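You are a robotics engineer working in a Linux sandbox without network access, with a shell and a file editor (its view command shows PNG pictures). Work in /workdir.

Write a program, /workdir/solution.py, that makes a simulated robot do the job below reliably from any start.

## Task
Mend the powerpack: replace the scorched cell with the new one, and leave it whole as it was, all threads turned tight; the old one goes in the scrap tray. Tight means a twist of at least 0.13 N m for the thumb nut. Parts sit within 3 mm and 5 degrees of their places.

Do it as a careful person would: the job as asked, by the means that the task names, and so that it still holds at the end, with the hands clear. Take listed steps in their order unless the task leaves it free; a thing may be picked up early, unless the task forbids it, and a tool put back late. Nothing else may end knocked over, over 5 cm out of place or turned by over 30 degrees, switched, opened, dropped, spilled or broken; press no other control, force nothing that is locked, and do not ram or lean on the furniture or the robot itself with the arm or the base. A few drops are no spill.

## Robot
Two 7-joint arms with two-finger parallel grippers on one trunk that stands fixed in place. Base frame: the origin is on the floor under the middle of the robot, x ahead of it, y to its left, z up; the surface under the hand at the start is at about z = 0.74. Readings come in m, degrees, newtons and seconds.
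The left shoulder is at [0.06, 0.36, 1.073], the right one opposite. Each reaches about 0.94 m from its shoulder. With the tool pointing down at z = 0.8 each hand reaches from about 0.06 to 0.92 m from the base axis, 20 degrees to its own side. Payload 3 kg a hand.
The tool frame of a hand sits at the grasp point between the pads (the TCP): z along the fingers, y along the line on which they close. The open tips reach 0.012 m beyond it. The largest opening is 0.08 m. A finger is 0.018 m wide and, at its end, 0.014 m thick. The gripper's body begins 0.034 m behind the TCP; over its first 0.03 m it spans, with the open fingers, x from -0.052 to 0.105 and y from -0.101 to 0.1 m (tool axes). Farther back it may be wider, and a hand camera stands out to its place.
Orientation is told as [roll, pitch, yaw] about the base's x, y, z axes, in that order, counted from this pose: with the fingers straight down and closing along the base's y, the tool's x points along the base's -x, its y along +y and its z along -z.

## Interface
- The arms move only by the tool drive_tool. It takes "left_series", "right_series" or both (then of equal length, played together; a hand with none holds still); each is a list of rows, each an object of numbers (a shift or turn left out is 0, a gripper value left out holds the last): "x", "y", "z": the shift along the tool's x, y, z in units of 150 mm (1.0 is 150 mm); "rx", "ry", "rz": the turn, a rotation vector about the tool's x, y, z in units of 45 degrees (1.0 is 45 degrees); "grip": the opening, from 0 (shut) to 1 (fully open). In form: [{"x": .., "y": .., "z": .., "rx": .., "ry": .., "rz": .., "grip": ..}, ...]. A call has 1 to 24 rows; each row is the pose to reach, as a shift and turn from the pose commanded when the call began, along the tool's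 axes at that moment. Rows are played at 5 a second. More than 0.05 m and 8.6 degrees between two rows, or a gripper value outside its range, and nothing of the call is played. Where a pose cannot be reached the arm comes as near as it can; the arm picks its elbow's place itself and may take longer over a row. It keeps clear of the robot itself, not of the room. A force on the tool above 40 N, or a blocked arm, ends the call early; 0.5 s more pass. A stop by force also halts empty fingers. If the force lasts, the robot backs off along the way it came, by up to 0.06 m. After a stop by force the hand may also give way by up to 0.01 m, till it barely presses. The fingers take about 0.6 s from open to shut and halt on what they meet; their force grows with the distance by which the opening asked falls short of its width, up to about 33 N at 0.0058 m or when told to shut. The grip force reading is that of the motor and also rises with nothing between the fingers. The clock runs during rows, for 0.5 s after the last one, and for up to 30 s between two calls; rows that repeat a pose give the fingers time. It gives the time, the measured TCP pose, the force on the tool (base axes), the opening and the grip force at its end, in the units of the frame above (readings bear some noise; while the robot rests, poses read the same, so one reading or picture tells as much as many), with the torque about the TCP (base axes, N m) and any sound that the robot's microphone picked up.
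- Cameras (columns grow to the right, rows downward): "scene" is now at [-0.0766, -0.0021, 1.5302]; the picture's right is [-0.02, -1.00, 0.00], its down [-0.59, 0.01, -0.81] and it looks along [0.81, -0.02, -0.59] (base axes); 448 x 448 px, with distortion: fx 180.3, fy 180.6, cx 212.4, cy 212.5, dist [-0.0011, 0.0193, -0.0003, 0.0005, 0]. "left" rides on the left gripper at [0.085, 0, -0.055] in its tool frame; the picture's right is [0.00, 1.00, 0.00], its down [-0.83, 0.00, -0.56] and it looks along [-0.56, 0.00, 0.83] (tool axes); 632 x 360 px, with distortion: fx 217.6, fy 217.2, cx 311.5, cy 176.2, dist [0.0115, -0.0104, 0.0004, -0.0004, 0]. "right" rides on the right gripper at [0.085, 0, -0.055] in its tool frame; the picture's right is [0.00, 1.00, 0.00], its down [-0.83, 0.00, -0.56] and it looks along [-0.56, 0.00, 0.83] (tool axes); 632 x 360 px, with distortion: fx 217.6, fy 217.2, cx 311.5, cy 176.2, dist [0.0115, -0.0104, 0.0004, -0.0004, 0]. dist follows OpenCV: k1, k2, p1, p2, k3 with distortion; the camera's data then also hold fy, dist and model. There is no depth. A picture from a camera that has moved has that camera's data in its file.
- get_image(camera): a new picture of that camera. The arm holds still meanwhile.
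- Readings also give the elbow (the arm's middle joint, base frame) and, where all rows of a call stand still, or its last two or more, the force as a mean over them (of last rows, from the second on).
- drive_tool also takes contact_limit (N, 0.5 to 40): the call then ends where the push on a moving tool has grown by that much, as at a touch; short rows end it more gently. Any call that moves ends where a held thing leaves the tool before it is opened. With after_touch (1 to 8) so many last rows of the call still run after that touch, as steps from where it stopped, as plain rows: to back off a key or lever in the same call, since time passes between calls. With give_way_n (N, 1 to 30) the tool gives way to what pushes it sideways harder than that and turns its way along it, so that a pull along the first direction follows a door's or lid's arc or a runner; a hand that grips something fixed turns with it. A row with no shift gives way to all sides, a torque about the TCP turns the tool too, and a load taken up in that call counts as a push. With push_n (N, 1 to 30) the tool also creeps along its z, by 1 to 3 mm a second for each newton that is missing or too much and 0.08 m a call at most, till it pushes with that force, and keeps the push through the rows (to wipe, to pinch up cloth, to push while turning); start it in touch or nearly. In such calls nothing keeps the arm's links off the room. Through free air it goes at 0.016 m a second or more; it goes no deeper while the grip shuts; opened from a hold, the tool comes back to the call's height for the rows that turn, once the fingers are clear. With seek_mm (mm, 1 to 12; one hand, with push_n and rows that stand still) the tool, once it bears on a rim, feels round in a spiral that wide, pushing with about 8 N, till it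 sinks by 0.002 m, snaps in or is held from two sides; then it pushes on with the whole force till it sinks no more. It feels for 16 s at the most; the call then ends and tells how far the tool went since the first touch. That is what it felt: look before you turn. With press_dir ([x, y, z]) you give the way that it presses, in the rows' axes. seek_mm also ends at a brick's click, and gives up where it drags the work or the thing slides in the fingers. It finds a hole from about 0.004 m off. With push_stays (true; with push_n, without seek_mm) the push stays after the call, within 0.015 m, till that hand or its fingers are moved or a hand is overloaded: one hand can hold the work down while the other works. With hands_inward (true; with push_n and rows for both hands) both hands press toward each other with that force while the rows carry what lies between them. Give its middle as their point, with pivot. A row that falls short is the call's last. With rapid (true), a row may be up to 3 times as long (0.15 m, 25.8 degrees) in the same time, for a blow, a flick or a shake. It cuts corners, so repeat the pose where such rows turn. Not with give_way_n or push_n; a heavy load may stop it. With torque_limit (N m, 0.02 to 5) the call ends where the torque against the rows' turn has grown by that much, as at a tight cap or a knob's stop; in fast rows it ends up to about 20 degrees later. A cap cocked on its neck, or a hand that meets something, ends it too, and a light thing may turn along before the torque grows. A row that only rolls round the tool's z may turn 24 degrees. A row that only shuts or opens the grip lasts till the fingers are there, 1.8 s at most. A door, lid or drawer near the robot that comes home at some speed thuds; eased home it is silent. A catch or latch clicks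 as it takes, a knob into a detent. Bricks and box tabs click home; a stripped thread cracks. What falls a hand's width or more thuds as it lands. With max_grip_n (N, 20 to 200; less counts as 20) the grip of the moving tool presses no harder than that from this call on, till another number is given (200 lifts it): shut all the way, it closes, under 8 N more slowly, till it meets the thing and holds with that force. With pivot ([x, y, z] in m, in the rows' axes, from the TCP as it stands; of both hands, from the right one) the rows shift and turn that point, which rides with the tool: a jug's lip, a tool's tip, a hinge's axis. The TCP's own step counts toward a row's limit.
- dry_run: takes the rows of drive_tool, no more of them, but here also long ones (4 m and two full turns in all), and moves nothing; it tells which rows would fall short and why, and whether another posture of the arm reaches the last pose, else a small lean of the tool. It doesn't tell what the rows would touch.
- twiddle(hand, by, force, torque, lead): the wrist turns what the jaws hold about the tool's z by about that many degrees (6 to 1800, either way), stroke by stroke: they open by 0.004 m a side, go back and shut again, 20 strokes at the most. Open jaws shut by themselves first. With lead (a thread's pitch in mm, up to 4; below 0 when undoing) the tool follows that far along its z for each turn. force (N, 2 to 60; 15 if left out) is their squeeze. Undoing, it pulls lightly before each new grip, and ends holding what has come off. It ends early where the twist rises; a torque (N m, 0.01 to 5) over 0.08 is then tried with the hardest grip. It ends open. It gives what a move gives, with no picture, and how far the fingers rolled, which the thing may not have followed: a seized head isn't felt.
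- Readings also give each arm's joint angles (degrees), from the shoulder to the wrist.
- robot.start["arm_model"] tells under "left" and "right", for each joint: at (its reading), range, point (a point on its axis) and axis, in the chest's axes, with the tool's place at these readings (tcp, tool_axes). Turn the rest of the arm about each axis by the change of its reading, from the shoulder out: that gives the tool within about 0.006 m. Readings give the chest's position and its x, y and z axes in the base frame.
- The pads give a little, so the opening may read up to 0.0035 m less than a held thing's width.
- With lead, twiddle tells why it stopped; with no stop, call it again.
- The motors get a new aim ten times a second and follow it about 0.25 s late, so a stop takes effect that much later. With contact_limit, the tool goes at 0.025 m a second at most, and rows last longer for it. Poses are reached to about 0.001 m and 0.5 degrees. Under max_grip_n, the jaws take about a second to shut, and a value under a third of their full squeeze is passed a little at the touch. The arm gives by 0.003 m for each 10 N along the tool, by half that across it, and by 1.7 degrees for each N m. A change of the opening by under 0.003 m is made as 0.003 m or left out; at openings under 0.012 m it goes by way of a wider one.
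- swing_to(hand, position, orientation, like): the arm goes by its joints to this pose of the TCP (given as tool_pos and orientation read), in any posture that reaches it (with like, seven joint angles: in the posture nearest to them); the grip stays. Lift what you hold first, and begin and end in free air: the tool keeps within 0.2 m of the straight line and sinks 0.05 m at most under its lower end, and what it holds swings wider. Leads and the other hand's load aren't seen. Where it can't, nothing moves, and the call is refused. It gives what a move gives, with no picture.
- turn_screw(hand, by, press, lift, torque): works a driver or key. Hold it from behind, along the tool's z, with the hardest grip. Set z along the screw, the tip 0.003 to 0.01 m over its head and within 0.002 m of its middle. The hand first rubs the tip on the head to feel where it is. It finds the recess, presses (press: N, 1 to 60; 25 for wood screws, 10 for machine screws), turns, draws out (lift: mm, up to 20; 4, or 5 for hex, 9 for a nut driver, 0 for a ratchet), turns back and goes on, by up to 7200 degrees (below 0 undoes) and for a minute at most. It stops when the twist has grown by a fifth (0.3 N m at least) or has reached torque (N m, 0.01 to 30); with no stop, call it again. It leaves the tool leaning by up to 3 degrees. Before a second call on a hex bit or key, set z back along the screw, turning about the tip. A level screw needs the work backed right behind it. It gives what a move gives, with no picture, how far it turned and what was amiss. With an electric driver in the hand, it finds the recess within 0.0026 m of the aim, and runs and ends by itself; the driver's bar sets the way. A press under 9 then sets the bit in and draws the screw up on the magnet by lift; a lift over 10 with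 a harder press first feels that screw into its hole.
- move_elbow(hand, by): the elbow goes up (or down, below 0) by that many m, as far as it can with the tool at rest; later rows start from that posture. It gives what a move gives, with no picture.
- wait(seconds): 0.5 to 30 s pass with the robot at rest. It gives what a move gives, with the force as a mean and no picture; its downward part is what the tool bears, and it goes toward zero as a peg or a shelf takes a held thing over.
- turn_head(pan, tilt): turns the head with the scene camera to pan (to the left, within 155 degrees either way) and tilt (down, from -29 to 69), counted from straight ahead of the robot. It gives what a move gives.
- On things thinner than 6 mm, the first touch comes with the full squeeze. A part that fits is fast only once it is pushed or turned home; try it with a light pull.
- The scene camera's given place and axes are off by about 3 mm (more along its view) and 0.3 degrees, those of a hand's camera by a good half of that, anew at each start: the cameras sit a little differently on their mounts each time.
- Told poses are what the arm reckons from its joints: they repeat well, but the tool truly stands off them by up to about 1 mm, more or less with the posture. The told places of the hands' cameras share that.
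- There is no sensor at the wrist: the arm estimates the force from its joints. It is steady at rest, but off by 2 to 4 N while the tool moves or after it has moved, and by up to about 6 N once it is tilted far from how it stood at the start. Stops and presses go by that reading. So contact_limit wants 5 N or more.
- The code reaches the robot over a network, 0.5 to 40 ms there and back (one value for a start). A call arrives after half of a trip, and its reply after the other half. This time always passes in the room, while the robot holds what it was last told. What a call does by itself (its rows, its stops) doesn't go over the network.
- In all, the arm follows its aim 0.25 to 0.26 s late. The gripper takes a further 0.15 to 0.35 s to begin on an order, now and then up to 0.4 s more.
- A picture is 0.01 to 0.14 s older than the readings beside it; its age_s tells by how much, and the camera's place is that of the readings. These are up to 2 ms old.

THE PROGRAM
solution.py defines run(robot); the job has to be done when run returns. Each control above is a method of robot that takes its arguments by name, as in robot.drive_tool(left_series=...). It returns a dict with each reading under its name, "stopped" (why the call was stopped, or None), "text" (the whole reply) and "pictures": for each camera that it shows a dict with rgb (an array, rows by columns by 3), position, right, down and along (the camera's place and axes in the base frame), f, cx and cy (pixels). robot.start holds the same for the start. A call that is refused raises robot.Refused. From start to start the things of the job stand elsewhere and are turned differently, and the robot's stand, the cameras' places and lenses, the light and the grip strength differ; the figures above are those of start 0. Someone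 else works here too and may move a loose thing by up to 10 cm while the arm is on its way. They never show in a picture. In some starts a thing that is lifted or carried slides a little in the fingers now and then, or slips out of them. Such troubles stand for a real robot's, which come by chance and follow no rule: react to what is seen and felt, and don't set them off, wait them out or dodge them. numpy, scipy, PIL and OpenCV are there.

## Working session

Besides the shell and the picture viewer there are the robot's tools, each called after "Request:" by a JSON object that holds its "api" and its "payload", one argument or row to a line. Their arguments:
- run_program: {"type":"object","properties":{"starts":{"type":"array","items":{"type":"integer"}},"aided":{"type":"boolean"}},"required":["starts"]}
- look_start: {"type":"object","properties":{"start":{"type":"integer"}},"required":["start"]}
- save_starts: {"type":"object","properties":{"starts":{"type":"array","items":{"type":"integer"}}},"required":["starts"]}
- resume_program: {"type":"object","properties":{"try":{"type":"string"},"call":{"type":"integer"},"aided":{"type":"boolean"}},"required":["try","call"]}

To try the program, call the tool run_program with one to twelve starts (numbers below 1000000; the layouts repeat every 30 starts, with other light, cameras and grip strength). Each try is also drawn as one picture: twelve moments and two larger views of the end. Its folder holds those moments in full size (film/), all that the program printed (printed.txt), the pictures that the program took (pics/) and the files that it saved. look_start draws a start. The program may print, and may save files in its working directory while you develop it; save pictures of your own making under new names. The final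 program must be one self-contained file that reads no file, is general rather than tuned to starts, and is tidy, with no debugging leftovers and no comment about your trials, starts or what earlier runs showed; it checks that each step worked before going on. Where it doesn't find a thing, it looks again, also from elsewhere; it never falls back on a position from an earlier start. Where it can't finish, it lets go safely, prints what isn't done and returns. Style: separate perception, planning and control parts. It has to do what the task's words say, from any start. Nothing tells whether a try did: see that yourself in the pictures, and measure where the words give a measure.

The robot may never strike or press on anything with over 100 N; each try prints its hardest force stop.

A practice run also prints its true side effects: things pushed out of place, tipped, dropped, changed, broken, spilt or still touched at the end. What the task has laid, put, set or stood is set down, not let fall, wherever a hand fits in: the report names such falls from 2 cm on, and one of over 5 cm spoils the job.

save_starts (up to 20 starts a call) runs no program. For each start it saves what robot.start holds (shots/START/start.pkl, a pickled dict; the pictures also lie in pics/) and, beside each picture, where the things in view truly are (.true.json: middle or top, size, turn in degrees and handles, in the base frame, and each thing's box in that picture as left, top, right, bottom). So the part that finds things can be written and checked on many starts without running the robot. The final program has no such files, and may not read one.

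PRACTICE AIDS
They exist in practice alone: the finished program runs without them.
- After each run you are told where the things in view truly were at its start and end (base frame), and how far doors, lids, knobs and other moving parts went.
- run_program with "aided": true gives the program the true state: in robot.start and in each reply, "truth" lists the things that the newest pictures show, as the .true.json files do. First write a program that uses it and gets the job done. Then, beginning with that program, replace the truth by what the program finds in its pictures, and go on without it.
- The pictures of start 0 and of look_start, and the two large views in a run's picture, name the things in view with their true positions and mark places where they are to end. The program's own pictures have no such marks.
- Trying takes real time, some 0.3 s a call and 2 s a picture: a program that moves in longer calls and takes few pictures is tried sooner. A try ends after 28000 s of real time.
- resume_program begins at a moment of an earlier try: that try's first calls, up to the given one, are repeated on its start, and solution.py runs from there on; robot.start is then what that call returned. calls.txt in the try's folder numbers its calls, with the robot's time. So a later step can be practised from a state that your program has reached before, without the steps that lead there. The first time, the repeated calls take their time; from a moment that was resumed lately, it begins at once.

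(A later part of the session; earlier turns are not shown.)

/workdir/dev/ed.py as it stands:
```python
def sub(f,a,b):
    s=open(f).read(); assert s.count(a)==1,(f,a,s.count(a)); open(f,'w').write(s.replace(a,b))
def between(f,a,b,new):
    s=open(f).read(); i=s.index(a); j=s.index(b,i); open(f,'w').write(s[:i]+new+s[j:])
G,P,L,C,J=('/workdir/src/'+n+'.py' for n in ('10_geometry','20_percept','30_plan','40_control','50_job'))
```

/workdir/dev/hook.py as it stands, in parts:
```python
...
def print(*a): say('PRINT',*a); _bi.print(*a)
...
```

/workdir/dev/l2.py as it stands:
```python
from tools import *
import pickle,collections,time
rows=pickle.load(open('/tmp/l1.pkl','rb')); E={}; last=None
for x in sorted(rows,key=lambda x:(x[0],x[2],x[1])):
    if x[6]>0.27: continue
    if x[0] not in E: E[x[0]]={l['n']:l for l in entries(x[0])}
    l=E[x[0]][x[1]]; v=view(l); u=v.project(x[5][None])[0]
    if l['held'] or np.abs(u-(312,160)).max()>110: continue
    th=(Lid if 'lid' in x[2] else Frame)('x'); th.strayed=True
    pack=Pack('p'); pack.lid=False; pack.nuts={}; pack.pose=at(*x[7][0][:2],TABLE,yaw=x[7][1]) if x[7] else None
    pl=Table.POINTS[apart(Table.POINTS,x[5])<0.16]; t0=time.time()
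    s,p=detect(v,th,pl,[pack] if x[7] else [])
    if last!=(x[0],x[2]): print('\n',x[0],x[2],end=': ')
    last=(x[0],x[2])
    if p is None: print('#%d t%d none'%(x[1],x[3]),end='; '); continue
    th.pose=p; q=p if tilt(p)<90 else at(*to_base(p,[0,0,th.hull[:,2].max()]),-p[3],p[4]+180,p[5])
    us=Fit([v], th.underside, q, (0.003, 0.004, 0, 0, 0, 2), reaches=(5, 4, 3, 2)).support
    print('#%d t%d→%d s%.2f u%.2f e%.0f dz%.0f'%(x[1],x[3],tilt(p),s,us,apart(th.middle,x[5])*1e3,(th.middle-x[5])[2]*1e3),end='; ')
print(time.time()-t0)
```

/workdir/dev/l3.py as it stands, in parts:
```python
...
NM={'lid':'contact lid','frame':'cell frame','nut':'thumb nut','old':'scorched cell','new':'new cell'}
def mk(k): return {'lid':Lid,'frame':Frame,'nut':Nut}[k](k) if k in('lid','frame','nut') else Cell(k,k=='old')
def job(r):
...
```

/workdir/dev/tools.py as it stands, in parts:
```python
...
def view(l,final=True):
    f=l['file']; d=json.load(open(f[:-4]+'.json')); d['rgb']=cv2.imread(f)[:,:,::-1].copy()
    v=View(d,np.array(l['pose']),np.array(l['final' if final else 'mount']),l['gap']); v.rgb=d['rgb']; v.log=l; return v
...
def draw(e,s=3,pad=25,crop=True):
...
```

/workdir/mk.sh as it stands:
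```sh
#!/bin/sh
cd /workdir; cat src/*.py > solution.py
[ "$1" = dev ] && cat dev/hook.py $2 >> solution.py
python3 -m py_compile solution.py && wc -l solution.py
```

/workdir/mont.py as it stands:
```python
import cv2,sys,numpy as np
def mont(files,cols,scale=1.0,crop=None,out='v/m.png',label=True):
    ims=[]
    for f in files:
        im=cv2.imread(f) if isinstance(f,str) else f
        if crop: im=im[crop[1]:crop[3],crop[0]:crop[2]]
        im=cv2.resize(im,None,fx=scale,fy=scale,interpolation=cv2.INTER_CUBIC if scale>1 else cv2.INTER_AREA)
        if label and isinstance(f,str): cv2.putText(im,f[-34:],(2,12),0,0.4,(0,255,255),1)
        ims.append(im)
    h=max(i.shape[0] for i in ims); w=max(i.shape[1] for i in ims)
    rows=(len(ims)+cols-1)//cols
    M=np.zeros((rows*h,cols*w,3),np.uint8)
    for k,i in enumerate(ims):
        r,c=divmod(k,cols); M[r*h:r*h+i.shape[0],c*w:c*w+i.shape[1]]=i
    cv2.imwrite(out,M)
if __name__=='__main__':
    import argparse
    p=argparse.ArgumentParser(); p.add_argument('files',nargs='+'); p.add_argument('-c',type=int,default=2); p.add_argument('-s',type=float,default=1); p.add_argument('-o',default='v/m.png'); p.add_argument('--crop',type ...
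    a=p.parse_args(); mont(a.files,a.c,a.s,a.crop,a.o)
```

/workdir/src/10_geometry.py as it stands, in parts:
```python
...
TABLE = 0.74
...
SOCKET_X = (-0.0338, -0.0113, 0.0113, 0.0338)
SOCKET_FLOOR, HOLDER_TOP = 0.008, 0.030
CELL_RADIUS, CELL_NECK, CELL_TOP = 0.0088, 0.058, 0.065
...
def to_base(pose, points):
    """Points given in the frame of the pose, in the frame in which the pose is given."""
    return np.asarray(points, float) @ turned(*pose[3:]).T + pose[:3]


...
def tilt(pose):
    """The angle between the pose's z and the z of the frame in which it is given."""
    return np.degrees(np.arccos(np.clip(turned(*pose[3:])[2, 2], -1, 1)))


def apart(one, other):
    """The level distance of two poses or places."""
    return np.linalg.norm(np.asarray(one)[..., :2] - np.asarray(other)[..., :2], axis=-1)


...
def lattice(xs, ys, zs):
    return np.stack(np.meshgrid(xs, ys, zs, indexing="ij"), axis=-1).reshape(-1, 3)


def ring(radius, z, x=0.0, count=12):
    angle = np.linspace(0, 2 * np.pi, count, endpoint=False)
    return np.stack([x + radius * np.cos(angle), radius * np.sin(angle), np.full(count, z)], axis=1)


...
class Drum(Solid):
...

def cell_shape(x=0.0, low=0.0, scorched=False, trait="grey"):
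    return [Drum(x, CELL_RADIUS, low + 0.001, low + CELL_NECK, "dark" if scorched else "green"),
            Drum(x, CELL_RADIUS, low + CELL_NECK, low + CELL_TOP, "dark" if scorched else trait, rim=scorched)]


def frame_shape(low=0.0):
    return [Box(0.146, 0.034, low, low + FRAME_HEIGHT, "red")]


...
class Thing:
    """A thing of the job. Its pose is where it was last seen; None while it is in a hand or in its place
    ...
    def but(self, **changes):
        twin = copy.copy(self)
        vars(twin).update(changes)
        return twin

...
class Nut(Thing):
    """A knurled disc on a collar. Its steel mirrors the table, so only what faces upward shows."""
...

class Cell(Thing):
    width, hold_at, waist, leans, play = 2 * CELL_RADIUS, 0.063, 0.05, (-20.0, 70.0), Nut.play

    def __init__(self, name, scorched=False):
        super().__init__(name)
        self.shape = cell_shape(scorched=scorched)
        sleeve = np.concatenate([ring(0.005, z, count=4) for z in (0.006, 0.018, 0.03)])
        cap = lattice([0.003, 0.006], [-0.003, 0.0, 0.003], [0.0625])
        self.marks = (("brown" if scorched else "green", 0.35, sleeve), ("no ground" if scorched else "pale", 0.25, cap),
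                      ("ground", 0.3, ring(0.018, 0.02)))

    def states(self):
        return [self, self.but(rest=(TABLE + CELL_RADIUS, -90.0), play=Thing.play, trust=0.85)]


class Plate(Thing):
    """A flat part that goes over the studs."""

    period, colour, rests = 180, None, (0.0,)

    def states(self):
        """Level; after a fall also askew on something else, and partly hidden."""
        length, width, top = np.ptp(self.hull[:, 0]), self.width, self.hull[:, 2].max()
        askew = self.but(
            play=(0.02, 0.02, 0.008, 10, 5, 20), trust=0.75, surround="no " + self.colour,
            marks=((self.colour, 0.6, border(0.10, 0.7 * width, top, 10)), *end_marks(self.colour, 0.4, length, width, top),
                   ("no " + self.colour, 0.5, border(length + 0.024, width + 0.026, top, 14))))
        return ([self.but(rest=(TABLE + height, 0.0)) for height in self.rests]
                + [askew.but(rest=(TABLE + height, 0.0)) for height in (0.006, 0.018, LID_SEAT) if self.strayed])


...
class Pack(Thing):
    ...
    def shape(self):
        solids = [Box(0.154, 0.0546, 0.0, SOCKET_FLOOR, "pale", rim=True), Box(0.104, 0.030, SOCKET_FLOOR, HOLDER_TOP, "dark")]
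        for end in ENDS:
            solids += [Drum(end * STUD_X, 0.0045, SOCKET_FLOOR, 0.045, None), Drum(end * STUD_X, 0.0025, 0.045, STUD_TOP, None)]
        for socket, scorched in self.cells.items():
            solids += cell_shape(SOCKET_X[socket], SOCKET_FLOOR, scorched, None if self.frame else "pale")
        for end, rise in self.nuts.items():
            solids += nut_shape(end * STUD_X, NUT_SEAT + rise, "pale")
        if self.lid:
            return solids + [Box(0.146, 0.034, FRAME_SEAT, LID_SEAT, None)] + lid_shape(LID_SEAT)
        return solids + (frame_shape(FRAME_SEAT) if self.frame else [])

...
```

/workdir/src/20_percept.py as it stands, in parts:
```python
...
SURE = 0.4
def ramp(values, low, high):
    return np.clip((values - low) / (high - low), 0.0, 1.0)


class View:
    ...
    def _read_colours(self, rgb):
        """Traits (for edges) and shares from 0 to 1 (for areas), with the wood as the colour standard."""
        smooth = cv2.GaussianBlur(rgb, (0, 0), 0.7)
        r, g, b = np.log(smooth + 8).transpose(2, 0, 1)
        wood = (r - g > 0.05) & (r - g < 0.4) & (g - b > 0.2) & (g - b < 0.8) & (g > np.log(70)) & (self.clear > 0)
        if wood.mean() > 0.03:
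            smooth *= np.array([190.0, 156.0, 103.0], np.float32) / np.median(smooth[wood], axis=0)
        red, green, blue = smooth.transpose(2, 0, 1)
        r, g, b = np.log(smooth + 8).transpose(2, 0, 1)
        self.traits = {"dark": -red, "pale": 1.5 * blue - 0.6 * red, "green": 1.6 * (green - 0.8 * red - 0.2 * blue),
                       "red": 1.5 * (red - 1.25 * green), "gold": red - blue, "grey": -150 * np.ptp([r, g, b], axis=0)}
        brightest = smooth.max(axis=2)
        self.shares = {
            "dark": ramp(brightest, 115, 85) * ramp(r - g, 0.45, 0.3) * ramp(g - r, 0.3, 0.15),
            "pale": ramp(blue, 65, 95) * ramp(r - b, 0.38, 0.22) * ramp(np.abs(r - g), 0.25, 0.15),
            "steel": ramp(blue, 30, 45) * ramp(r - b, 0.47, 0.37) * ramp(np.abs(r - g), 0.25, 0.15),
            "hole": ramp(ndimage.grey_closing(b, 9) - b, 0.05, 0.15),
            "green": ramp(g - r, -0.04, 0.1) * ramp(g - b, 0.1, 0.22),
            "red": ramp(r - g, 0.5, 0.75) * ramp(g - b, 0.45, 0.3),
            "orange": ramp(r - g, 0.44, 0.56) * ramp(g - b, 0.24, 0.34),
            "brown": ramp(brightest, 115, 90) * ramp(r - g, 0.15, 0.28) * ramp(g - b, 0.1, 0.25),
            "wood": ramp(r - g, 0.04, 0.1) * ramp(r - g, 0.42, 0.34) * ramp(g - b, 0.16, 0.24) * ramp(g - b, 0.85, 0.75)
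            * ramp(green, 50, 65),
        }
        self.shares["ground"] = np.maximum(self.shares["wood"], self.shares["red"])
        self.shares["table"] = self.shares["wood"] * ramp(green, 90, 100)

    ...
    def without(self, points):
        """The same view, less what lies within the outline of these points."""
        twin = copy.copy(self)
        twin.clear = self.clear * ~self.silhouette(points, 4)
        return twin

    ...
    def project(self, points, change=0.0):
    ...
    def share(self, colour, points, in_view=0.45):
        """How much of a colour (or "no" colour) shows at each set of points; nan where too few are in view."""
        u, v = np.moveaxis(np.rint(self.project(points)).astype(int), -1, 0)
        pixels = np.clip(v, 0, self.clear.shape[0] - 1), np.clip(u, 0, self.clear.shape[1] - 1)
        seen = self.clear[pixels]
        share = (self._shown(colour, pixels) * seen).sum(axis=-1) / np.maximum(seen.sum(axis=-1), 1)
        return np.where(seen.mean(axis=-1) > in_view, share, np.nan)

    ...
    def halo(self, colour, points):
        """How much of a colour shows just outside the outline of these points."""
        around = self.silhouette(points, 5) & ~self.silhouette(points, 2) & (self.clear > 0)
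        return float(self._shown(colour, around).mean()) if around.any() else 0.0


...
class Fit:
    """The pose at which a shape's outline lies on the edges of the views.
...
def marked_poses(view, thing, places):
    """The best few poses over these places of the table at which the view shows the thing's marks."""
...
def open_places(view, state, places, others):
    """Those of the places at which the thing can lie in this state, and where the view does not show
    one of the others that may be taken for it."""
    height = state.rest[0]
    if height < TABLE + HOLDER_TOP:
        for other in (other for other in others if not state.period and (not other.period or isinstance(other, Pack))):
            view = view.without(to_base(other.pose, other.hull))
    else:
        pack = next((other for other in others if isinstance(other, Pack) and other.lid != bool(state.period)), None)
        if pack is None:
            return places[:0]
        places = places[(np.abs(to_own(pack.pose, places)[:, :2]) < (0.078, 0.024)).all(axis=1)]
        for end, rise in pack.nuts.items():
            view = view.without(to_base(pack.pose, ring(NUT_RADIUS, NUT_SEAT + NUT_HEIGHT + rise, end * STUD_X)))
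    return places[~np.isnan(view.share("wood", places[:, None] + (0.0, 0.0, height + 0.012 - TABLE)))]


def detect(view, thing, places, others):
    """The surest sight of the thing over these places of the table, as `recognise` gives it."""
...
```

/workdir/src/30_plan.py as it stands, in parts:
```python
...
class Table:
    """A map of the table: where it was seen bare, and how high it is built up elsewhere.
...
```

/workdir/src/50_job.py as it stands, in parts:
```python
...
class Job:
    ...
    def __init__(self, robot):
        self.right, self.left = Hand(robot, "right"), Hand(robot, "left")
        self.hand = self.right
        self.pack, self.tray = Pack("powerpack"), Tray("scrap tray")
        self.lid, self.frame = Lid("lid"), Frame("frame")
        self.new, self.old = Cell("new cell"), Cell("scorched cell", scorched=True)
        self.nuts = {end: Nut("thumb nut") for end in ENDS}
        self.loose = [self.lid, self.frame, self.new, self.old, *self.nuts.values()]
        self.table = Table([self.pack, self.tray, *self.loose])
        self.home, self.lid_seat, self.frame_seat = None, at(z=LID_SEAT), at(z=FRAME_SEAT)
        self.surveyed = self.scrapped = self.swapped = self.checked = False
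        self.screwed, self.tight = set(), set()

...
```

View /workdir/v/a.png

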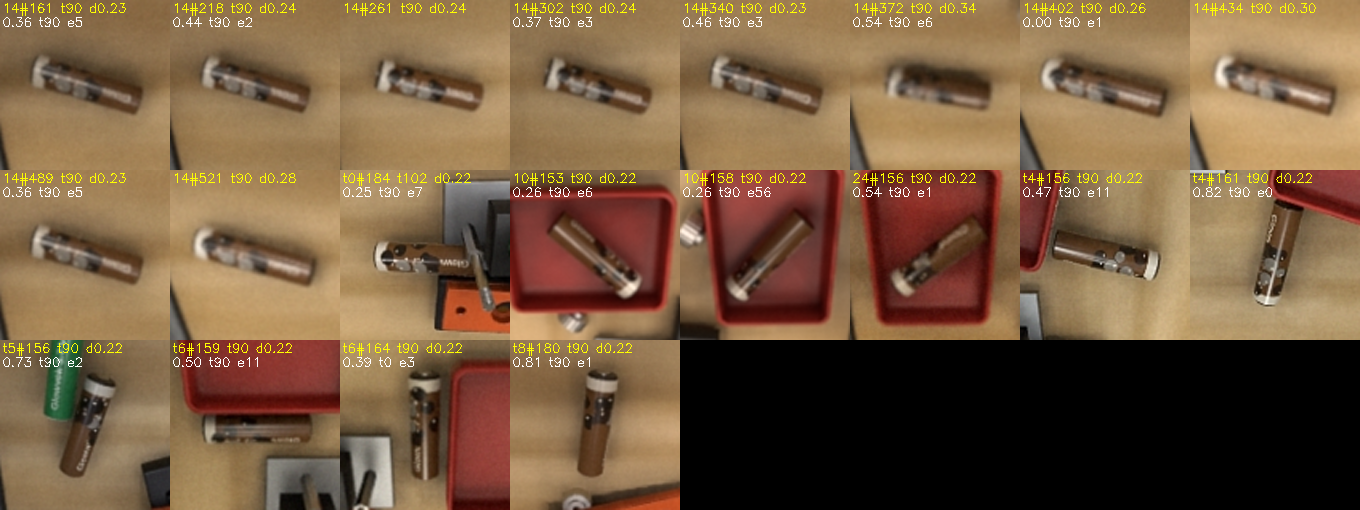

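```bash
cd /workdir/dev; cat > g5.py <<'E'
from ed import *
between(G,'def cell_shape','def frame_shape','''def cell_shape(x=0.0, low=0.0, scorched=False, trait="grey", lying=False):
    """The cap is pale, but the scorched cell's is black on top."""
    sooty = scorched and not lying
    return [Drum(x, CELL_RADIUS, low + 0.001, low + CELL_NECK, "brown" if scorched else "green"),
            Drum(x, CELL_RADIUS, low + CELL_NECK, low + CELL_TOP, "dark" if sooty else trait, rim=sooty)]


''')
between(G,'        self.shape = cell_shape(scorched=scorched)','class Plate','''        self.scorched, self.shape = scorched, cell_shape(scorched=scorched)

    def states(self):
        """Upright, or lying with its x upward."""
        colour, around = "brown" if self.scorched else "green", ("ground", 0.3, ring(0.018, 0.02))
        sleeve = np.concatenate([ring(0.005, z, count=4) for z in (0.006, 0.018, 0.03)])
        cap = lattice([0.003, 0.006], [-0.003, 0.0, 0.003], [0.0625])
        upright = self.but(marks=((colour, 0.35, sleeve), ("no ground" if self.scorched else "pale", 0.25, cap), around))
        lying = self.but(
            rest=(TABLE + CELL_RADIUS, -90.0), shape=cell_shape(scorched=self.scorched, lying=True), play=Thing.play, trust=0.85,
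            marks=((colour, 0.35, sleeve), ("steel", 0.2, cap), ("no ground", 0.5, ring(0.004, 0.045, count=6)), around))
        return [upright, lying]


''')
sub(P,'''            "brown": ramp(brightest, 115, 90) * ramp(r - g, 0.15, 0.28) * ramp(g - b, 0.1, 0.25),
''','''            "brown": np.maximum(ramp(brightest, 115, 90) * ramp(r - g, 0.15, 0.28), ramp(brightest, 160, 135) * ramp(r - g, 0.32, 0.42))
            * ramp(r - g, 0.8, 0.65) * ramp(g - b, 0.1, 0.25),
''')
sub(P,'''        self.shares["ground"] =''','''        self.traits["brown"] = -red - 80 * self.shares["red"]
        self.shares["ground"] =''')
E
python3 g5.py; python3 o1.py; cat > o2.py <<'E'
from tools import *
import pickle
rows=pickle.load(open('/tmp/o1.pkl','rb')); o=[]
for x in rows:
    v=view(x[5]); th=Cell('o',True); s,p=detect(v,th,Table.POINTS[apart(Table.POINTS,x[3])<0.05],[])
    ok=p is not None and s>=SURE and apart(th.but(pose=p).middle,x[3])<0.006 and abs(tilt(p)-x[2])<20
    o.append((x[2]>20,ok,s))
    if not ok: print(x[0],x[1],x[2],'%.2f'%x[4],'%.2f'%s,None if p is None else (round(tilt(p)),round(apart(th.but(pose=p).middle,x[3])*1e3)),end=' ; ')
o=np.array(o); print()
for k in (0,1): print(k,(o[:,0]==k).sum(),o[o[:,0]==k,1].mean(),np.median(o[o[:,0]==k,2]))
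E
python3 o2.py
```

```text
168 40
029_start0 157 0 0.21 0.41 (0, 12) ; 029_start0 159 0 0.21 0.00 (0, 12) ; 029_start0 165 0 0.26 0.95 (0, 7) ; 029_start0 332 0 0.21 0.00 (0, 2) ; 029_start0 334 0 0.21 0.00 (0, 18) ; 029_start1 150 0 0.21 0.00 (0, 51) ; 029_start1 152 0 0.21 0.00 (0, 1) ; 029_start1 325 0 0.21 0.07 (0, 42) ; 029_start1 327 0 0.21 0.00 (0, 43) ; 029_start10 131 0 0.21 0.00 (0, 12) ; 029_start10 133 0 0.21 0.00 (0, 12) ; 029_start10 185 0 0.31 0.00 (90, 53) ; 029_start10 282 0 0.21 0.18 (90, 65) ; 029_start10 284 0 0.21 0.16 (90, 66) ; 029_start11 162 0 0.21 0.00 (0, 45) ; 029_start11 164 0 0.21 0.07 (0, 49) ; 029_start11 244 0 0.31 0.00 (90, 52) ; 029_start11 334 0 0.30 0.00 None ; 029_start11 347 0 0.30 0.00 (90, 51) ; 029_start11 356 0 0.30 0.00 None ; 029_start11 359 0 0.21 0.00 (0, 49) ; 029_start11 361 0 0.21 0.00 (0, 49) ; 029_start11 364 0 0.31 0.21 (90, 59) ; 029_start13 158 0 0.21 0.00 None ; 029_start13 160 0 0.21 0.00 None ; 029_start13 340 0 0.33 0.35 (90, 52) ; 029_start2 162 0 0.21 0.00 (0, 13) ; 029_start2 164 0 0.21 0.00 (0, 14) ; 029_start2 385 0 0.21 0.00 (0, 46) ; 029_start2 387 0 0.21 0.00 (0, 46) ; 029_start4 139 0 0.21 0.34 (0, 11) ; 029_start4 141 0 0.21 0.00 (0, 10) ; 029_start4 196 0 0.34 0.00 (0, 2) ; 029_start5 133 0 0.21 0.00 (0, 1) ; 029_start5 135 0 0.21 0.00 (0, 1) ; 029_start5 186 0 0.33 0.00 None ; 029_start5 281 0 0.21 0.00 (0, 2) ; 029_start5 283 0 0.21 0.00 (0, 2) ; 029_start6 160 0 0.21 0.29 (0, 12) ; 029_start6 162 0 0.21 0.29 (0, 12) ; 029_start6 336 0 0.21 0.00 None ; 029_start6 338 0 0.21 0.00 None ; 029_start7 135 0 0.21 0.00 (0, 45) ; 029_start7 137 0 0.21 0.00 (0, 45) ; 029_start7 145 0 0.31 0.00 None ; 029_start8 161 0 0.21 0.00 (0, 1) ; 029_start8 163 0 0.21 0.00 (0, 1) ; 029_start8 356 0 0.21 0.00 (0, 1) ;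 029_start8 358 0 0.21 0.00 (0, 1) ; 029_start9 140 0 0.21 0.00 (0, 1) ; 029_start9 142 0 0.21 0.00 (0, 1) ; 029_start9 145 0 0.27 0.00 (90, 27) ; 029_start9 169 0 0.27 0.00 (90, 41) ; 029_start9 194 0 0.27 0.00 (90, 27) ; 029_start9 223 0 0.27 0.17 (90, 54) ; 029_start9 249 0 0.27 0.00 (90, 40) ; 029_start9 308 0 0.27 0.00 (90, 27) ; 029_start9 340 0 0.27 0.00 (90, 27) ; 029_start9 353 0 0.27 0.00 (90, 27) ; 029_start9 357 0 0.34 0.00 None ; 029_start9 361 0 0.27 0.00 (90, 60) ; 029_start9 370 0 0.28 0.00 (90, 27) ; 029_start9 373 0 0.21 0.00 None ; 029_start9 375 0 0.21 0.00 None ; 029_start9 378 0 0.28 0.00 (90, 27) ; 035_start14 161 90 0.23 0.37 (90, 5) ; 035_start14 195 90 0.24 0.38 (90, 4) ; 035_start14 261 90 0.24 0.00 (90, 2) ; 035_start14 279 90 0.23 0.34 (90, 5) ; 035_start14 322 90 0.24 0.00 (90, 2) ; 035_start14 357 90 0.15 0.00 (90, 2) ; 035_start14 396 90 0.24 0.00 (90, 2) ; 035_start14 402 90 0.26 0.00 None ; 035_start14 418 90 0.28 0.00 None ; 035_start14 434 90 0.30 0.00 None ; 035_start14 505 90 0.26 0.00 None ; 035_start14 521 90 0.28 0.00 None ; 035_start16 171 0 0.21 0.00 None ; 035_start16 173 0 0.21 0.00 None ; 035_start17 159 0 0.21 0.00 (0, 10) ; 035_start17 161 0 0.21 0.00 (0, 10) ; 035_start17 187 0 0.20 0.00 None ; 035_start17 221 0 0.20 0.00 None ; 035_start17 255 0 0.20 0.00 None ; 035_start17 308 0 0.34 0.00 (0, 0) ; 035_start17 311 0 0.20 0.00 None ; 035_start18 154 0 0.21 0.00 (0, 1) ; 035_start18 156 0 0.21 0.00 None ; 035_start18 211 0 0.27 0.00 None ; 035_start18 215 0 0.26 0.00 None ; 035_start18 420 0 0.31 0.44 (90, 52) ; 035_start18 533 0 0.21 0.00 (0, 19) ; 035_start18 535 0 0.21 0.00 None ; 035_start19 150 0 0.21 0.00 (0, 11) ; 035_start19 152 0 0.21 0.00 (0, 12) ; 035_start20 182 0 0.21 0.00 (0, 13) ; 035_start20 184 0 0.21 0.00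 (0, 1) ; 035_start20 286 0 0.23 0.35 (90, 42) ; 035_start21 138 0 0.21 0.00 (0, 49) ; 035_start21 140 0 0.21 0.00 (0, 46) ; 035_start22 155 0 0.21 0.00 (0, 1) ; 035_start22 157 0 0.21 0.00 (0, 1) ; 035_start22 184 0 0.21 0.00 None ; 035_start22 190 0 0.23 0.00 None ; 035_start22 196 0 0.25 0.00 None ; 035_start22 202 0 0.28 0.00 (0, 1) ; 035_start22 208 0 0.30 0.00 None ; 035_start22 219 0 0.34 0.00 None ; 035_start22 233 0 0.21 0.00 None ; 035_start22 244 0 0.34 0.00 None ; 035_start22 247 0 0.23 0.00 None ; 035_start22 256 0 0.25 0.00 None ; 035_start22 267 0 0.34 0.00 None ; 035_start22 270 0 0.28 0.00 None ; 035_start22 293 0 0.21 0.00 (0, 47) ; 035_start22 299 0 0.23 0.00 None ; 035_start22 305 0 0.25 0.00 None ; 035_start22 314 0 0.28 0.00 None ; 035_start22 325 0 0.34 0.00 None ; 035_start22 328 0 0.30 0.00 None ; 035_start22 342 0 0.20 0.00 None ; 035_start22 348 0 0.23 0.00 (0, 1) ; 035_start22 354 0 0.25 0.00 (0, 1) ; 035_start22 363 0 0.28 0.00 None ; 035_start22 390 0 0.21 0.00 None ; 035_start22 396 0 0.23 0.00 None ; 035_start22 407 0 0.34 0.00 None ; 035_start22 410 0 0.25 0.00 None ; 035_start22 416 0 0.28 0.00 (0, 1) ; 035_start22 422 0 0.30 0.00 (0, 1) ; 035_start22 441 0 0.34 0.00 None ; 035_start3 135 0 0.21 0.00 None ; 035_start3 137 0 0.21 0.00 None ; 037_start0 182 102 0.22 0.22 (90, 15) ; 037_start0 184 102 0.22 0.22 (90, 8) ; 037_start0 187 102 0.22 0.23 (90, 9) ; 037_start10 158 90 0.22 0.27 (90, 16) ; 037_start24 154 90 0.22 0.18 (0, 11) ; 037_start24 159 90 0.22 0.35 (90, 3) ; 037_start27 181 0 0.35 0.37 (0, 1) ; 037_start6 159 90 0.22 0.00 (0, 23) ; 037_start6 164 90 0.22 0.40 (90, 8) ; 
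0 128 0.046875 0.0
1 40 0.5 0.40385302856304084
```

View /workdir/v/a.png

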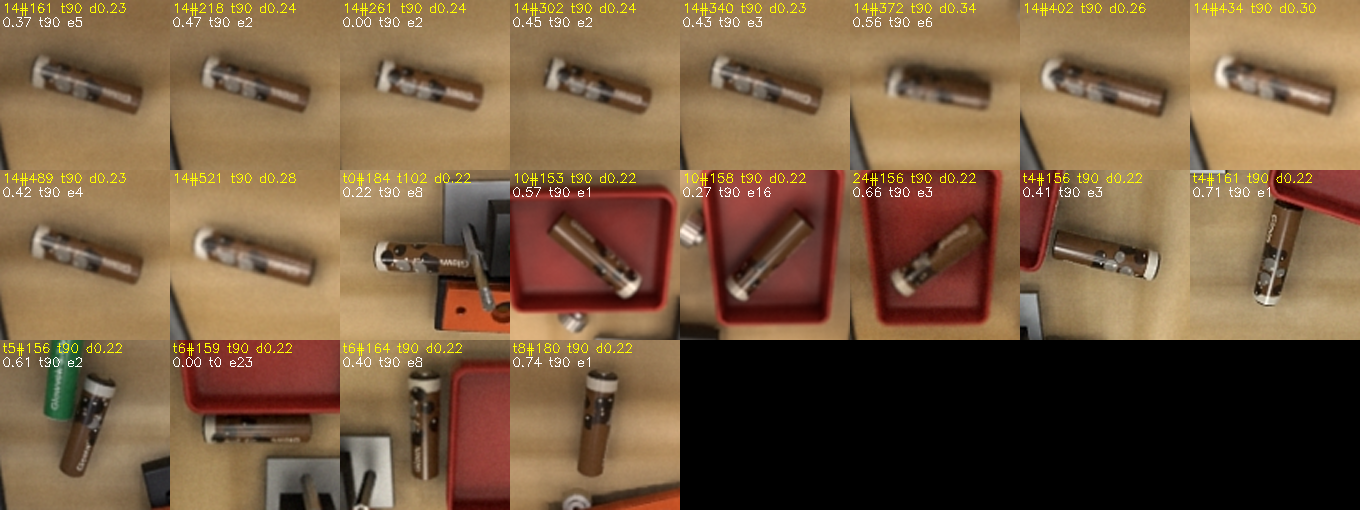

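```bash
cd /workdir/dev; cat > o3.py <<'E'
from tools import *
import pickle
rows=pickle.load(open('/tmp/o1.pkl','rb')); ims=[]
for x in [x for x in rows if x[2]<20 and x[4]<0.22][::9]+[x for x in rows if x[2]>20][::6]:
    v=view(x[5]); u=v.project(x[3][None])[0].astype(int); h=int(0.05*217/x[4])+5
    def crop(im): return cv2.resize(cv2.copyMakeBorder(im,300,300,300,300,0)[u[1]+300-h:u[1]+300+h,u[0]+300-h:u[0]+300+h],(170,170),interpolation=cv2.INTER_CUBIC)
    a=crop(cv2.imread(x[5]['file'])); b=crop(np.uint8(np.dstack([v.shares['brown'],v.shares['wood']*0.6,v.shares['red']*0.6])*255)); c=crop(np.uint8(np.clip(-v.traits['brown'],0,255))[:,:,None].repeat(3,2))
    ims.append(np.vstack([a,b,c]))
mont(ims,8,1.0,out='/workdir/v/a.png')
E
python3 o3.py
```

```text
(no output)
```

View /workdir/v/a.png

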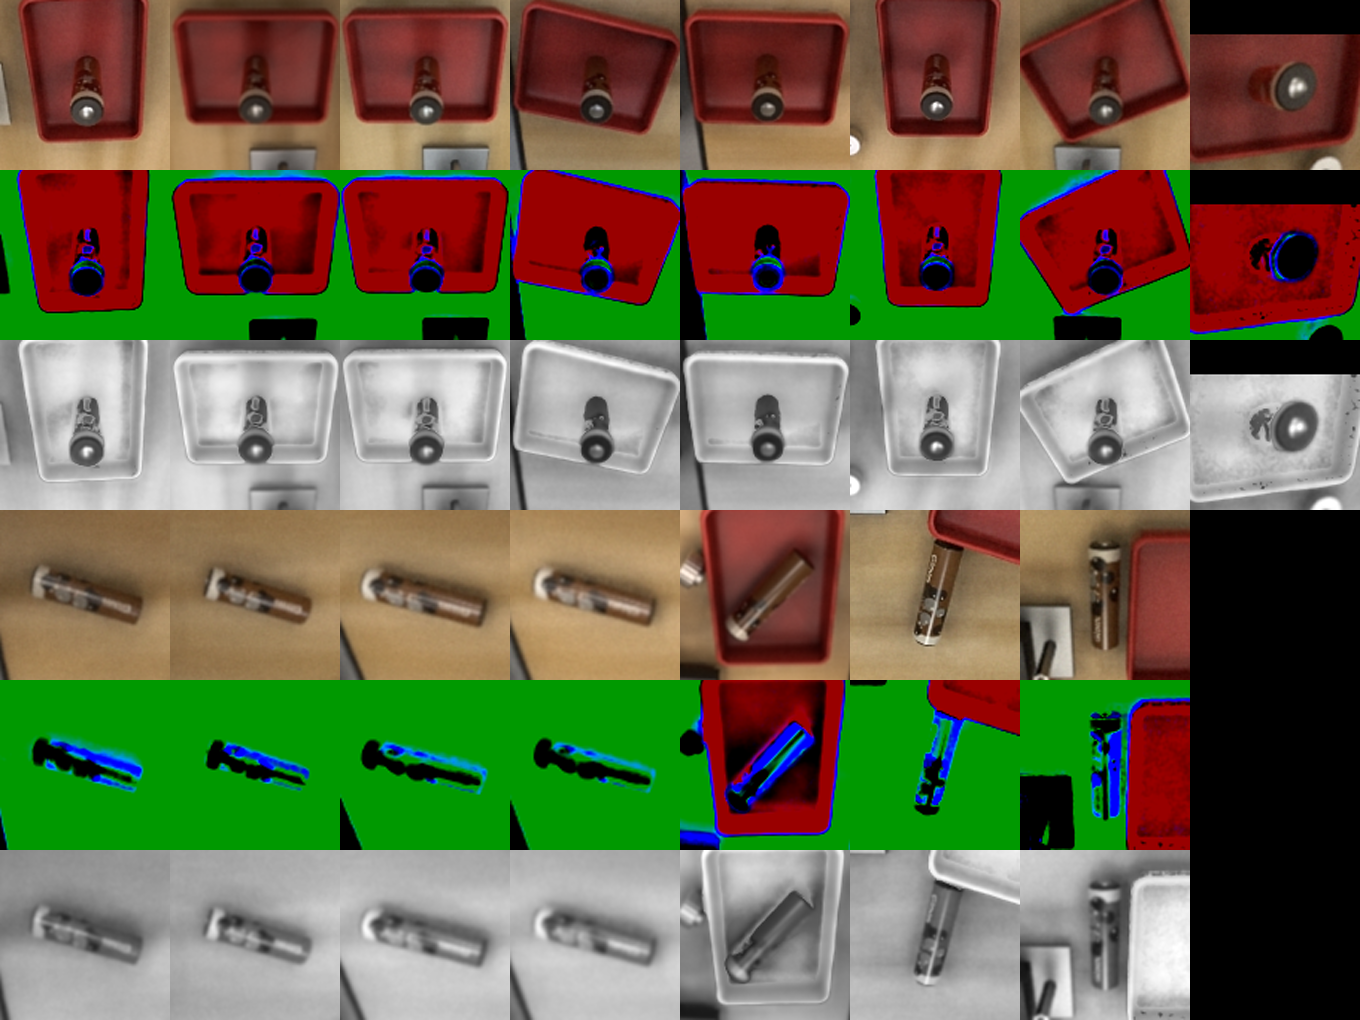

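```bash
cd /workdir/dev; cat > g6.py <<'E'
from ed import *
between(G,'def cell_shape','def frame_shape','''def cell_shape(x=0.0, low=0.0, sleeve="green", cap="grey"):
    return [Drum(x, CELL_RADIUS, low + 0.001, low + CELL_NECK, sleeve),
            Drum(x, CELL_RADIUS, low + CELL_NECK, low + CELL_TOP, cap, rim=cap == "dark")]


''')
between(G,'class Cell(Thing)','class Plate','''class Cell(Thing):
    width, hold_at, waist, leans, play = 2 * CELL_RADIUS, 0.063, 0.05, (-20.0, 70.0), Nut.play
    SLEEVE = np.concatenate([ring(0.005, z, count=4) for z in (0.006, 0.018, 0.03)])
    CAP = lattice([0.003, 0.006], [-0.003, 0.0, 0.003], [0.0625])
    AROUND = ("ground", 0.3, ring(0.018, 0.02))
    shape = lying_shape = cell_shape()
    marks = lying_marks = (("green", 0.35, SLEEVE), ("pale", 0.25, CAP), AROUND)

    def states(self):
        """Upright, or lying with its x upward."""
        return [self, self.but(rest=(TABLE + CELL_RADIUS, -90.0), shape=self.lying_shape, marks=self.lying_marks, play=Thing.play, trust=0.85)]


class ScorchedCell(Cell):
    """Its sleeve is brown and sooty; its cap is black on top and pale at the side."""

    shape, lying_shape = cell_shape(sleeve="dark", cap="dark"), cell_shape(sleeve="foreign", cap="pale")
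    marks = (("brown", 0.35, Cell.SLEEVE), ("no ground", 0.25, Cell.CAP), Cell.AROUND)
    lying_marks = (("no ground", 0.45, np.concatenate([Cell.SLEEVE, ring(0.004, 0.045)])), ("rust", 0.15, Cell.SLEEVE),
                   ("steel", 0.2, Cell.CAP), Cell.AROUND)


''')
sub(G,'''            solids += cell_shape(SOCKET_X[socket], SOCKET_FLOOR, scorched, None if self.frame else "pale")''',
'''            traits = ("dark", "dark") if scorched else ("green", None if self.frame else "pale")
            solids += cell_shape(SOCKET_X[socket], SOCKET_FLOOR, *traits)''')
between(P,'            "brown": np.max','            "wood":','''            "brown": ramp(brightest, 115, 90) * ramp(r - g, 0.15, 0.28) * ramp(g - b, 0.1, 0.25),
            "rust": ramp(r - g, 0.26, 0.36) * ramp(r - g, 0.75, 0.6) * ramp(g - b, 0.15, 0.25),
''')
sub(P,'''        self.traits["brown"] = -red - 80 * self.shares["red"]
''','''        unlike_wood = np.minimum(np.hypot(r - g - 0.19, g - b - 0.39), 0.3)
        self.traits["foreign"] = 250 * unlike_wood * (1 - self.shares["red"]) - 0.4 * red
''')
sub(J,'Cell("scorched cell", scorched=True)','ScorchedCell("scorched cell")')
E
python3 g6.py; sed -i "s/Cell('o',True)/ScorchedCell('o')/" o1.py o2.py; sed -i "s/Cell(k,k=='old')/(ScorchedCell if k=='old' else Cell)(k)/" l3.py; sed -i 's/if not ok: print/if not ok and (x[2]>20 or x[4]<0.22): print/' o2.py; python3 o2.py | cut -c1-1500
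```

```text
035_start14 357 90 0.15 0.29 (90, 10) ; 035_start14 402 90 0.26 0.00 (90, 1) ; 035_start14 418 90 0.28 0.00 (90, 1) ; 035_start14 434 90 0.30 0.00 (90, 1) ; 035_start14 505 90 0.26 0.00 (90, 1) ; 035_start14 521 90 0.28 0.00 (90, 1) ; 035_start17 187 0 0.20 0.00 (90, 28) ; 035_start17 221 0 0.20 0.00 (90, 23) ; 035_start17 255 0 0.20 0.00 (90, 29) ; 035_start17 311 0 0.20 0.00 None ; 037_start0 182 102 0.22 0.20 (0, 8) ; 037_start0 184 102 0.22 0.19 (0, 20) ; 037_start0 187 102 0.22 0.29 (90, 26) ; 037_start10 158 90 0.22 0.26 (90, 2) ; 037_start24 159 90 0.22 0.17 (0, 18) ; 037_start6 164 90 0.22 0.39 (0, 3) ; 
0 128 0.734375 0.7496837927265746
1 40 0.7 0.5290917166770923
```

```bash
cd /workdir/dev; cat > o4.py <<'E'
from tools import *
import pickle
rows=pickle.load(open('/tmp/o1.pkl','rb')); ims=[]
for x in rows:
    if (x[0][-2:],x[1]) not in (('14',402),('14',161),('10',158),('24',159),('t6',164),('t4',156),('10',153),('t6',159)): continue
    v=view(x[5]); th=ScorchedCell('o'); st=th.states()[1]
    G=marked_poses(v,st,Table.POINTS[apart(Table.POINTS,x[3])<0.05][:,:2])
    fs=[Fit([v],st.shape,g,st.play,reaches=(6,4,3,2)) for g in G]
    if not fs: print(x[0],x[1],'none'); continue
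    f=max(fs,key=lambda f:f.support)
    print(x[0],x[1],len(G),'sup %.2f e%.0f'%(f.support,apart(st.but(pose=f.pose).middle,x[3])*1e3),[(c,round(float(v.share(c,to_base(f.pose,p))),2)) for c,_,p in st.marks],'halo %.2f'%v.halo('ground',to_base(f.pose,st.hull)))
    ims.append(draw(f.edges[0],4,10))
mont(ims,4,1.0,out='/workdir/v/a.png')
E
python3 o4.py
```

```text
035_start14 161 9 sup 0.79 e1 [('no ground', 0.71), ('rust', 0.34), ('steel', 1.0), ('ground', 0.89)] halo 1.00
035_start14 402 7 sup 0.74 e1 [('no ground', 0.42), ('rust', 0.11), ('steel', 1.0), ('ground', 0.83)] halo 1.00
037_start10 153 12 sup 0.80 e1 [('no ground', 0.65), ('rust', 0.44), ('steel', 1.0), ('ground', 0.73)] halo 0.73
037_start10 158 12 sup 0.46 e2 [('no ground', 0.69), ('rust', 0.4), ('steel', 0.94), ('ground', 0.31)] halo 0.45
037_start24 159 12 sup 0.59 e3 [('no ground', 0.94), ('rust', 0.45), ('steel', 1.0), ('ground', 0.16)] halo 0.46
037_start4 156 12 sup 0.76 e2 [('no ground', 0.66), ('rust', 0.46), ('steel', 1.0), ('ground', 0.7)] halo 0.94
037_start6 159 12 sup 0.77 e2 [('no ground', 0.69), ('rust', 0.33), ('steel', 1.0), ('ground', 0.72)] halo 0.98
037_start6 164 12 sup 0.57 e6 [('no ground', 0.65), ('rust', 0.19), ('steel', 0.01), ('ground', 0.7)] halo 0.81
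```

View /workdir/v/a.png

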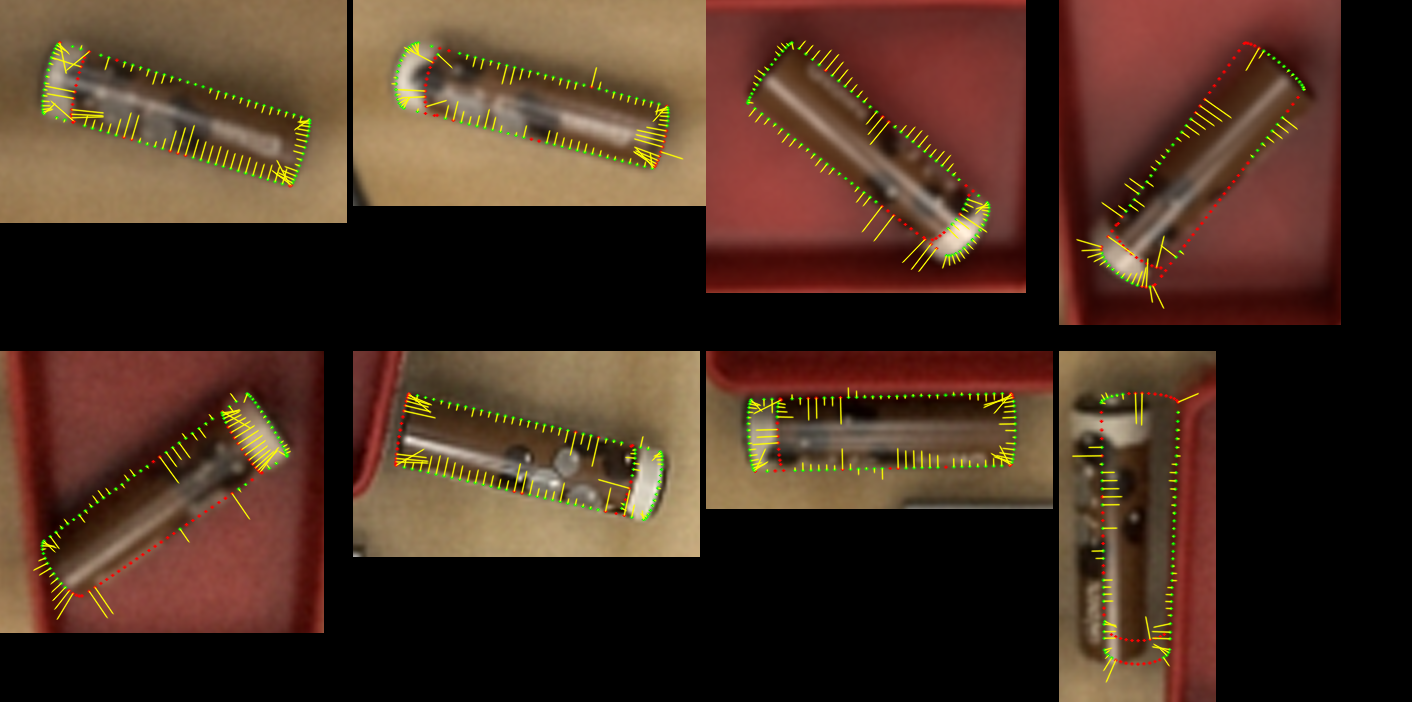

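```bash
cd /workdir/dev; python3 - <<'E'
from ed import *
sub(P,'''"red": ramp(r - g, 0.5, 0.75) * ramp(g - b, 0.45, 0.3),''','''"red": np.maximum(ramp(r - g, 0.5, 0.75) * ramp(g - b, 0.45, 0.3), ramp(r - g, 0.26, 0.36) * ramp(g - b, 0.22, 0.14)),''')
sub(G,'("no ground", 0.45, np.conc','("no ground", 0.35, np.conc'); sub(G,'("rust", 0.15,','("rust", 0.08,')
E
python3 o2.py | cut -c1-1000;  python3 l3.py 029 lid,nut,old,new 3
```

```text
035_start14 357 90 0.15 0.29 (90, 2) ; 035_start14 418 90 0.28 0.00 (90, 1) ; 035_start17 187 0 0.20 0.00 None ; 035_start17 221 0 0.20 0.00 None ; 035_start17 255 0 0.20 0.00 None ; 035_start17 311 0 0.20 0.00 None ; 037_start0 182 102 0.22 0.26 (90, 30) ; 037_start0 184 102 0.22 0.19 (0, 20) ; 037_start0 187 102 0.22 0.29 (90, 26) ; 037_start6 164 90 0.22 0.39 (0, 3) ; 
0 128 0.734375 0.7918044726229623
1 40 0.85 0.5926005235347903
Counter({('old', 'None'): 104, ('lid', 'None'): 91, ('new', 'True'): 87, ('nut', 'True'): 81, ('new', 'None'): 76, ('nut', 'None'): 66, ('old', 'False'): 32, ('old', 'True'): 31, ('lid', 'False'): 24, ('lid', 'True'): 24, ('nut', 'False'): 20, ('new', 'False'): 4})
lid 0.3816110315940363 0.593489408493042
nut 0.4409042232764695 0.6490705013275146
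old 0.3624156891942738 0.9153797626495361
new 0.12705950965424498 0.43840599060058594
```

View /workdir/v/a.png

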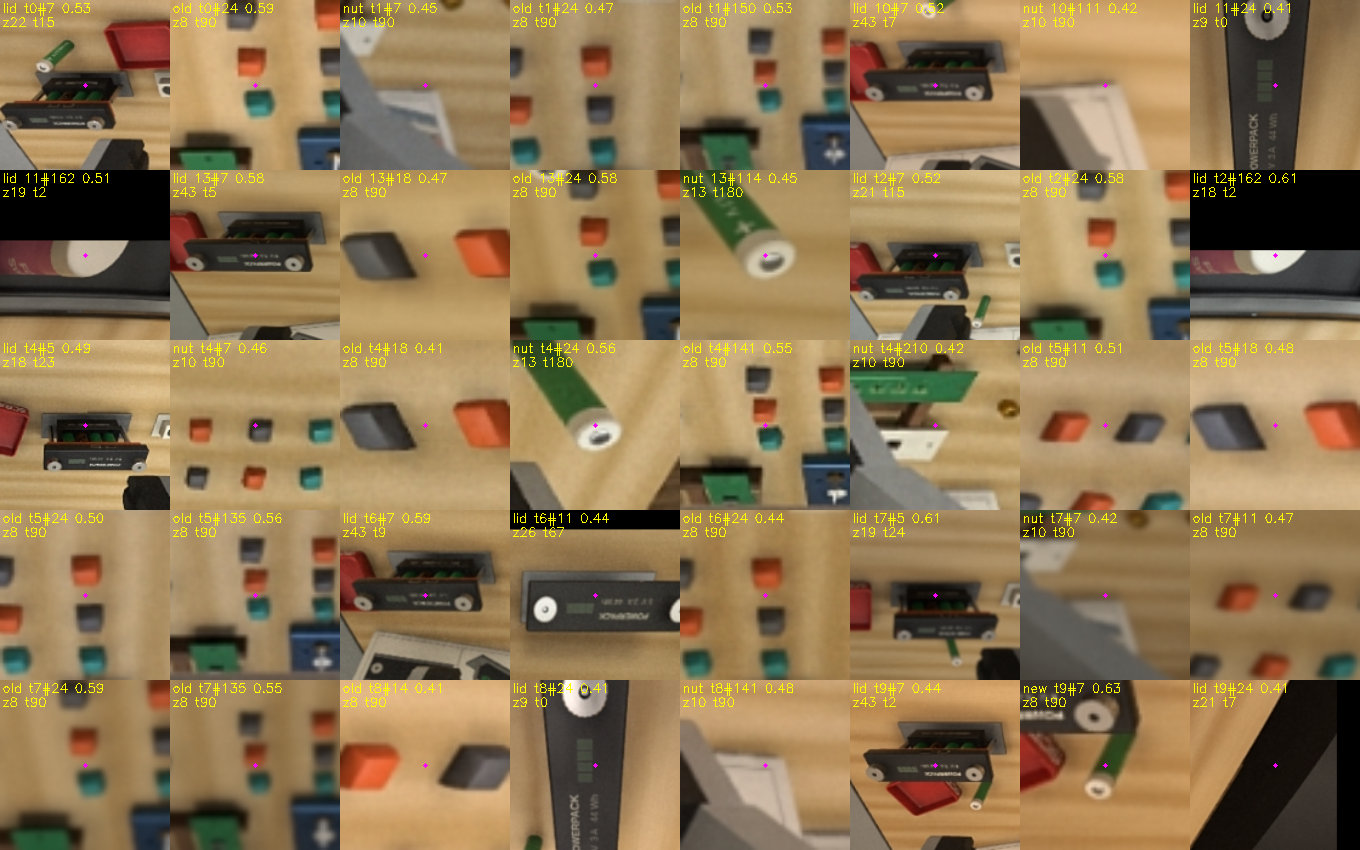

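```bash
cd /workdir/dev; python3 - <<'E'
from ed import *
sub(P,'''"rust": ramp(r - g, 0.26, 0.36)''','''"rust": ramp(brightest, 165, 140) * ramp(r - g, 0.26, 0.36)''')
between(G,'    lying_marks = (("no ground"','class Plate','''    lying_marks = (("no ground", 0.3, Cell.SLEEVE), ("rust", 0.08, Cell.SLEEVE), ("steel", 0.2, Cell.CAP), Cell.AROUND,
                   *(("no ground", 0.3, ring(0.004, z, count=8)) for z in (0.024, 0.032, 0.04, 0.048)))


''')
sub(P,'''        for other in (other for other in others if not state.period and (not other.period or isinstance(other, Pack))):
            view = view.without(to_base(other.pose, other.hull))
''','''        alike = [other for other in others if isinstance(other, Pack) or not (state.period or other.period)]
        for other, hull in ((other, hull) for other in alike for hull in other.relief):
            view = view.without(to_base(other.pose, hull))
''')
E
python3 o2.py | cut -c1-1000; python3 l2.py | grep -o 's[01]\.[0-9]*' | tr -d s | awk '{n++; if($1>=0.4)k++} END{print n,k}'; python3 l3.py 029 lid,old 3; cd ..; ./mk.sh dev
```

```text
035_start14 418 90 0.28 0.00 (90, 1) ; 035_start17 187 0 0.20 0.00 None ; 035_start17 221 0 0.20 0.00 None ; 035_start17 255 0 0.20 0.00 None ; 035_start17 311 0 0.20 0.00 None ; 037_start0 182 102 0.22 0.26 (90, 28) ; 037_start0 184 102 0.22 0.19 (0, 20) ; 037_start0 187 102 0.22 0.18 (0, 10) ; 037_start24 156 90 0.22 0.29 (90, 7) ; 037_start4 161 90 0.22 0.39 (90, 7) ; 037_start5 156 90 0.22 0.00 (0, 6) ; 037_start8 183 90 0.22 0.32 (0, 3) ; 
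0 128 0.734375 0.7918044726229623
1 40 0.8 0.5621982765169158
66 55
Counter({('old', 'None'): 128, ('lid', 'None'): 112, ('old', 'True'): 31, ('lid', 'False'): 14, ('lid', 'True'): 13, ('old', 'False'): 8})
lid 0.31662478549874945 0.8252232074737549
old 0.3508207983599452 0.8473899364471436
1800 solution.py
```

```bash
cd /workdir/dev; sed -i "s/(('14',402).*)): continue/(('14',418),('24',156),('t4',161),('t5',156),('t8',183)): continue/" o4.py; python3 o4.py | sed 's/no ground/ng/g'
```

```text
035_start14 418 4 sup 0.72 e1 [('ng', 0.43), ('rust', 0.05), ('steel', 1.0), ('ground', 0.83), ('ng', 0.54), ('ng', 0.83), ('ng', 0.64), ('ng', 0.58)] halo 1.00
037_start24 156 7 sup 0.84 e2 [('ng', 0.46), ('rust', 0.76), ('steel', 1.0), ('ground', 0.82), ('ng', 0.29), ('ng', 0.23), ('ng', 0.78), ('ng', 0.88)] halo 0.99
037_start4 161 8 sup 0.56 e2 [('ng', 0.48), ('rust', 0.5), ('steel', 1.0), ('ground', 0.92), ('ng', 0.19), ('ng', 0.98), ('ng', 0.88), ('ng', 0.74)] halo 0.99
037_start5 156 7 sup 0.72 e1 [('ng', 0.3), ('rust', 0.64), ('steel', 1.0), ('ground', 0.83), ('ng', 0.09), ('ng', 0.44), ('ng', 0.97), ('ng', 1.0)] halo 0.82
037_start8 183 7 sup 0.58 e1 [('ng', 0.38), ('rust', 0.59), ('steel', 1.0), ('ground', 0.91), ('ng', 0.27), ('ng', 0.32), ('ng', 0.37), ('ng', 0.97)] halo 1.00
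```

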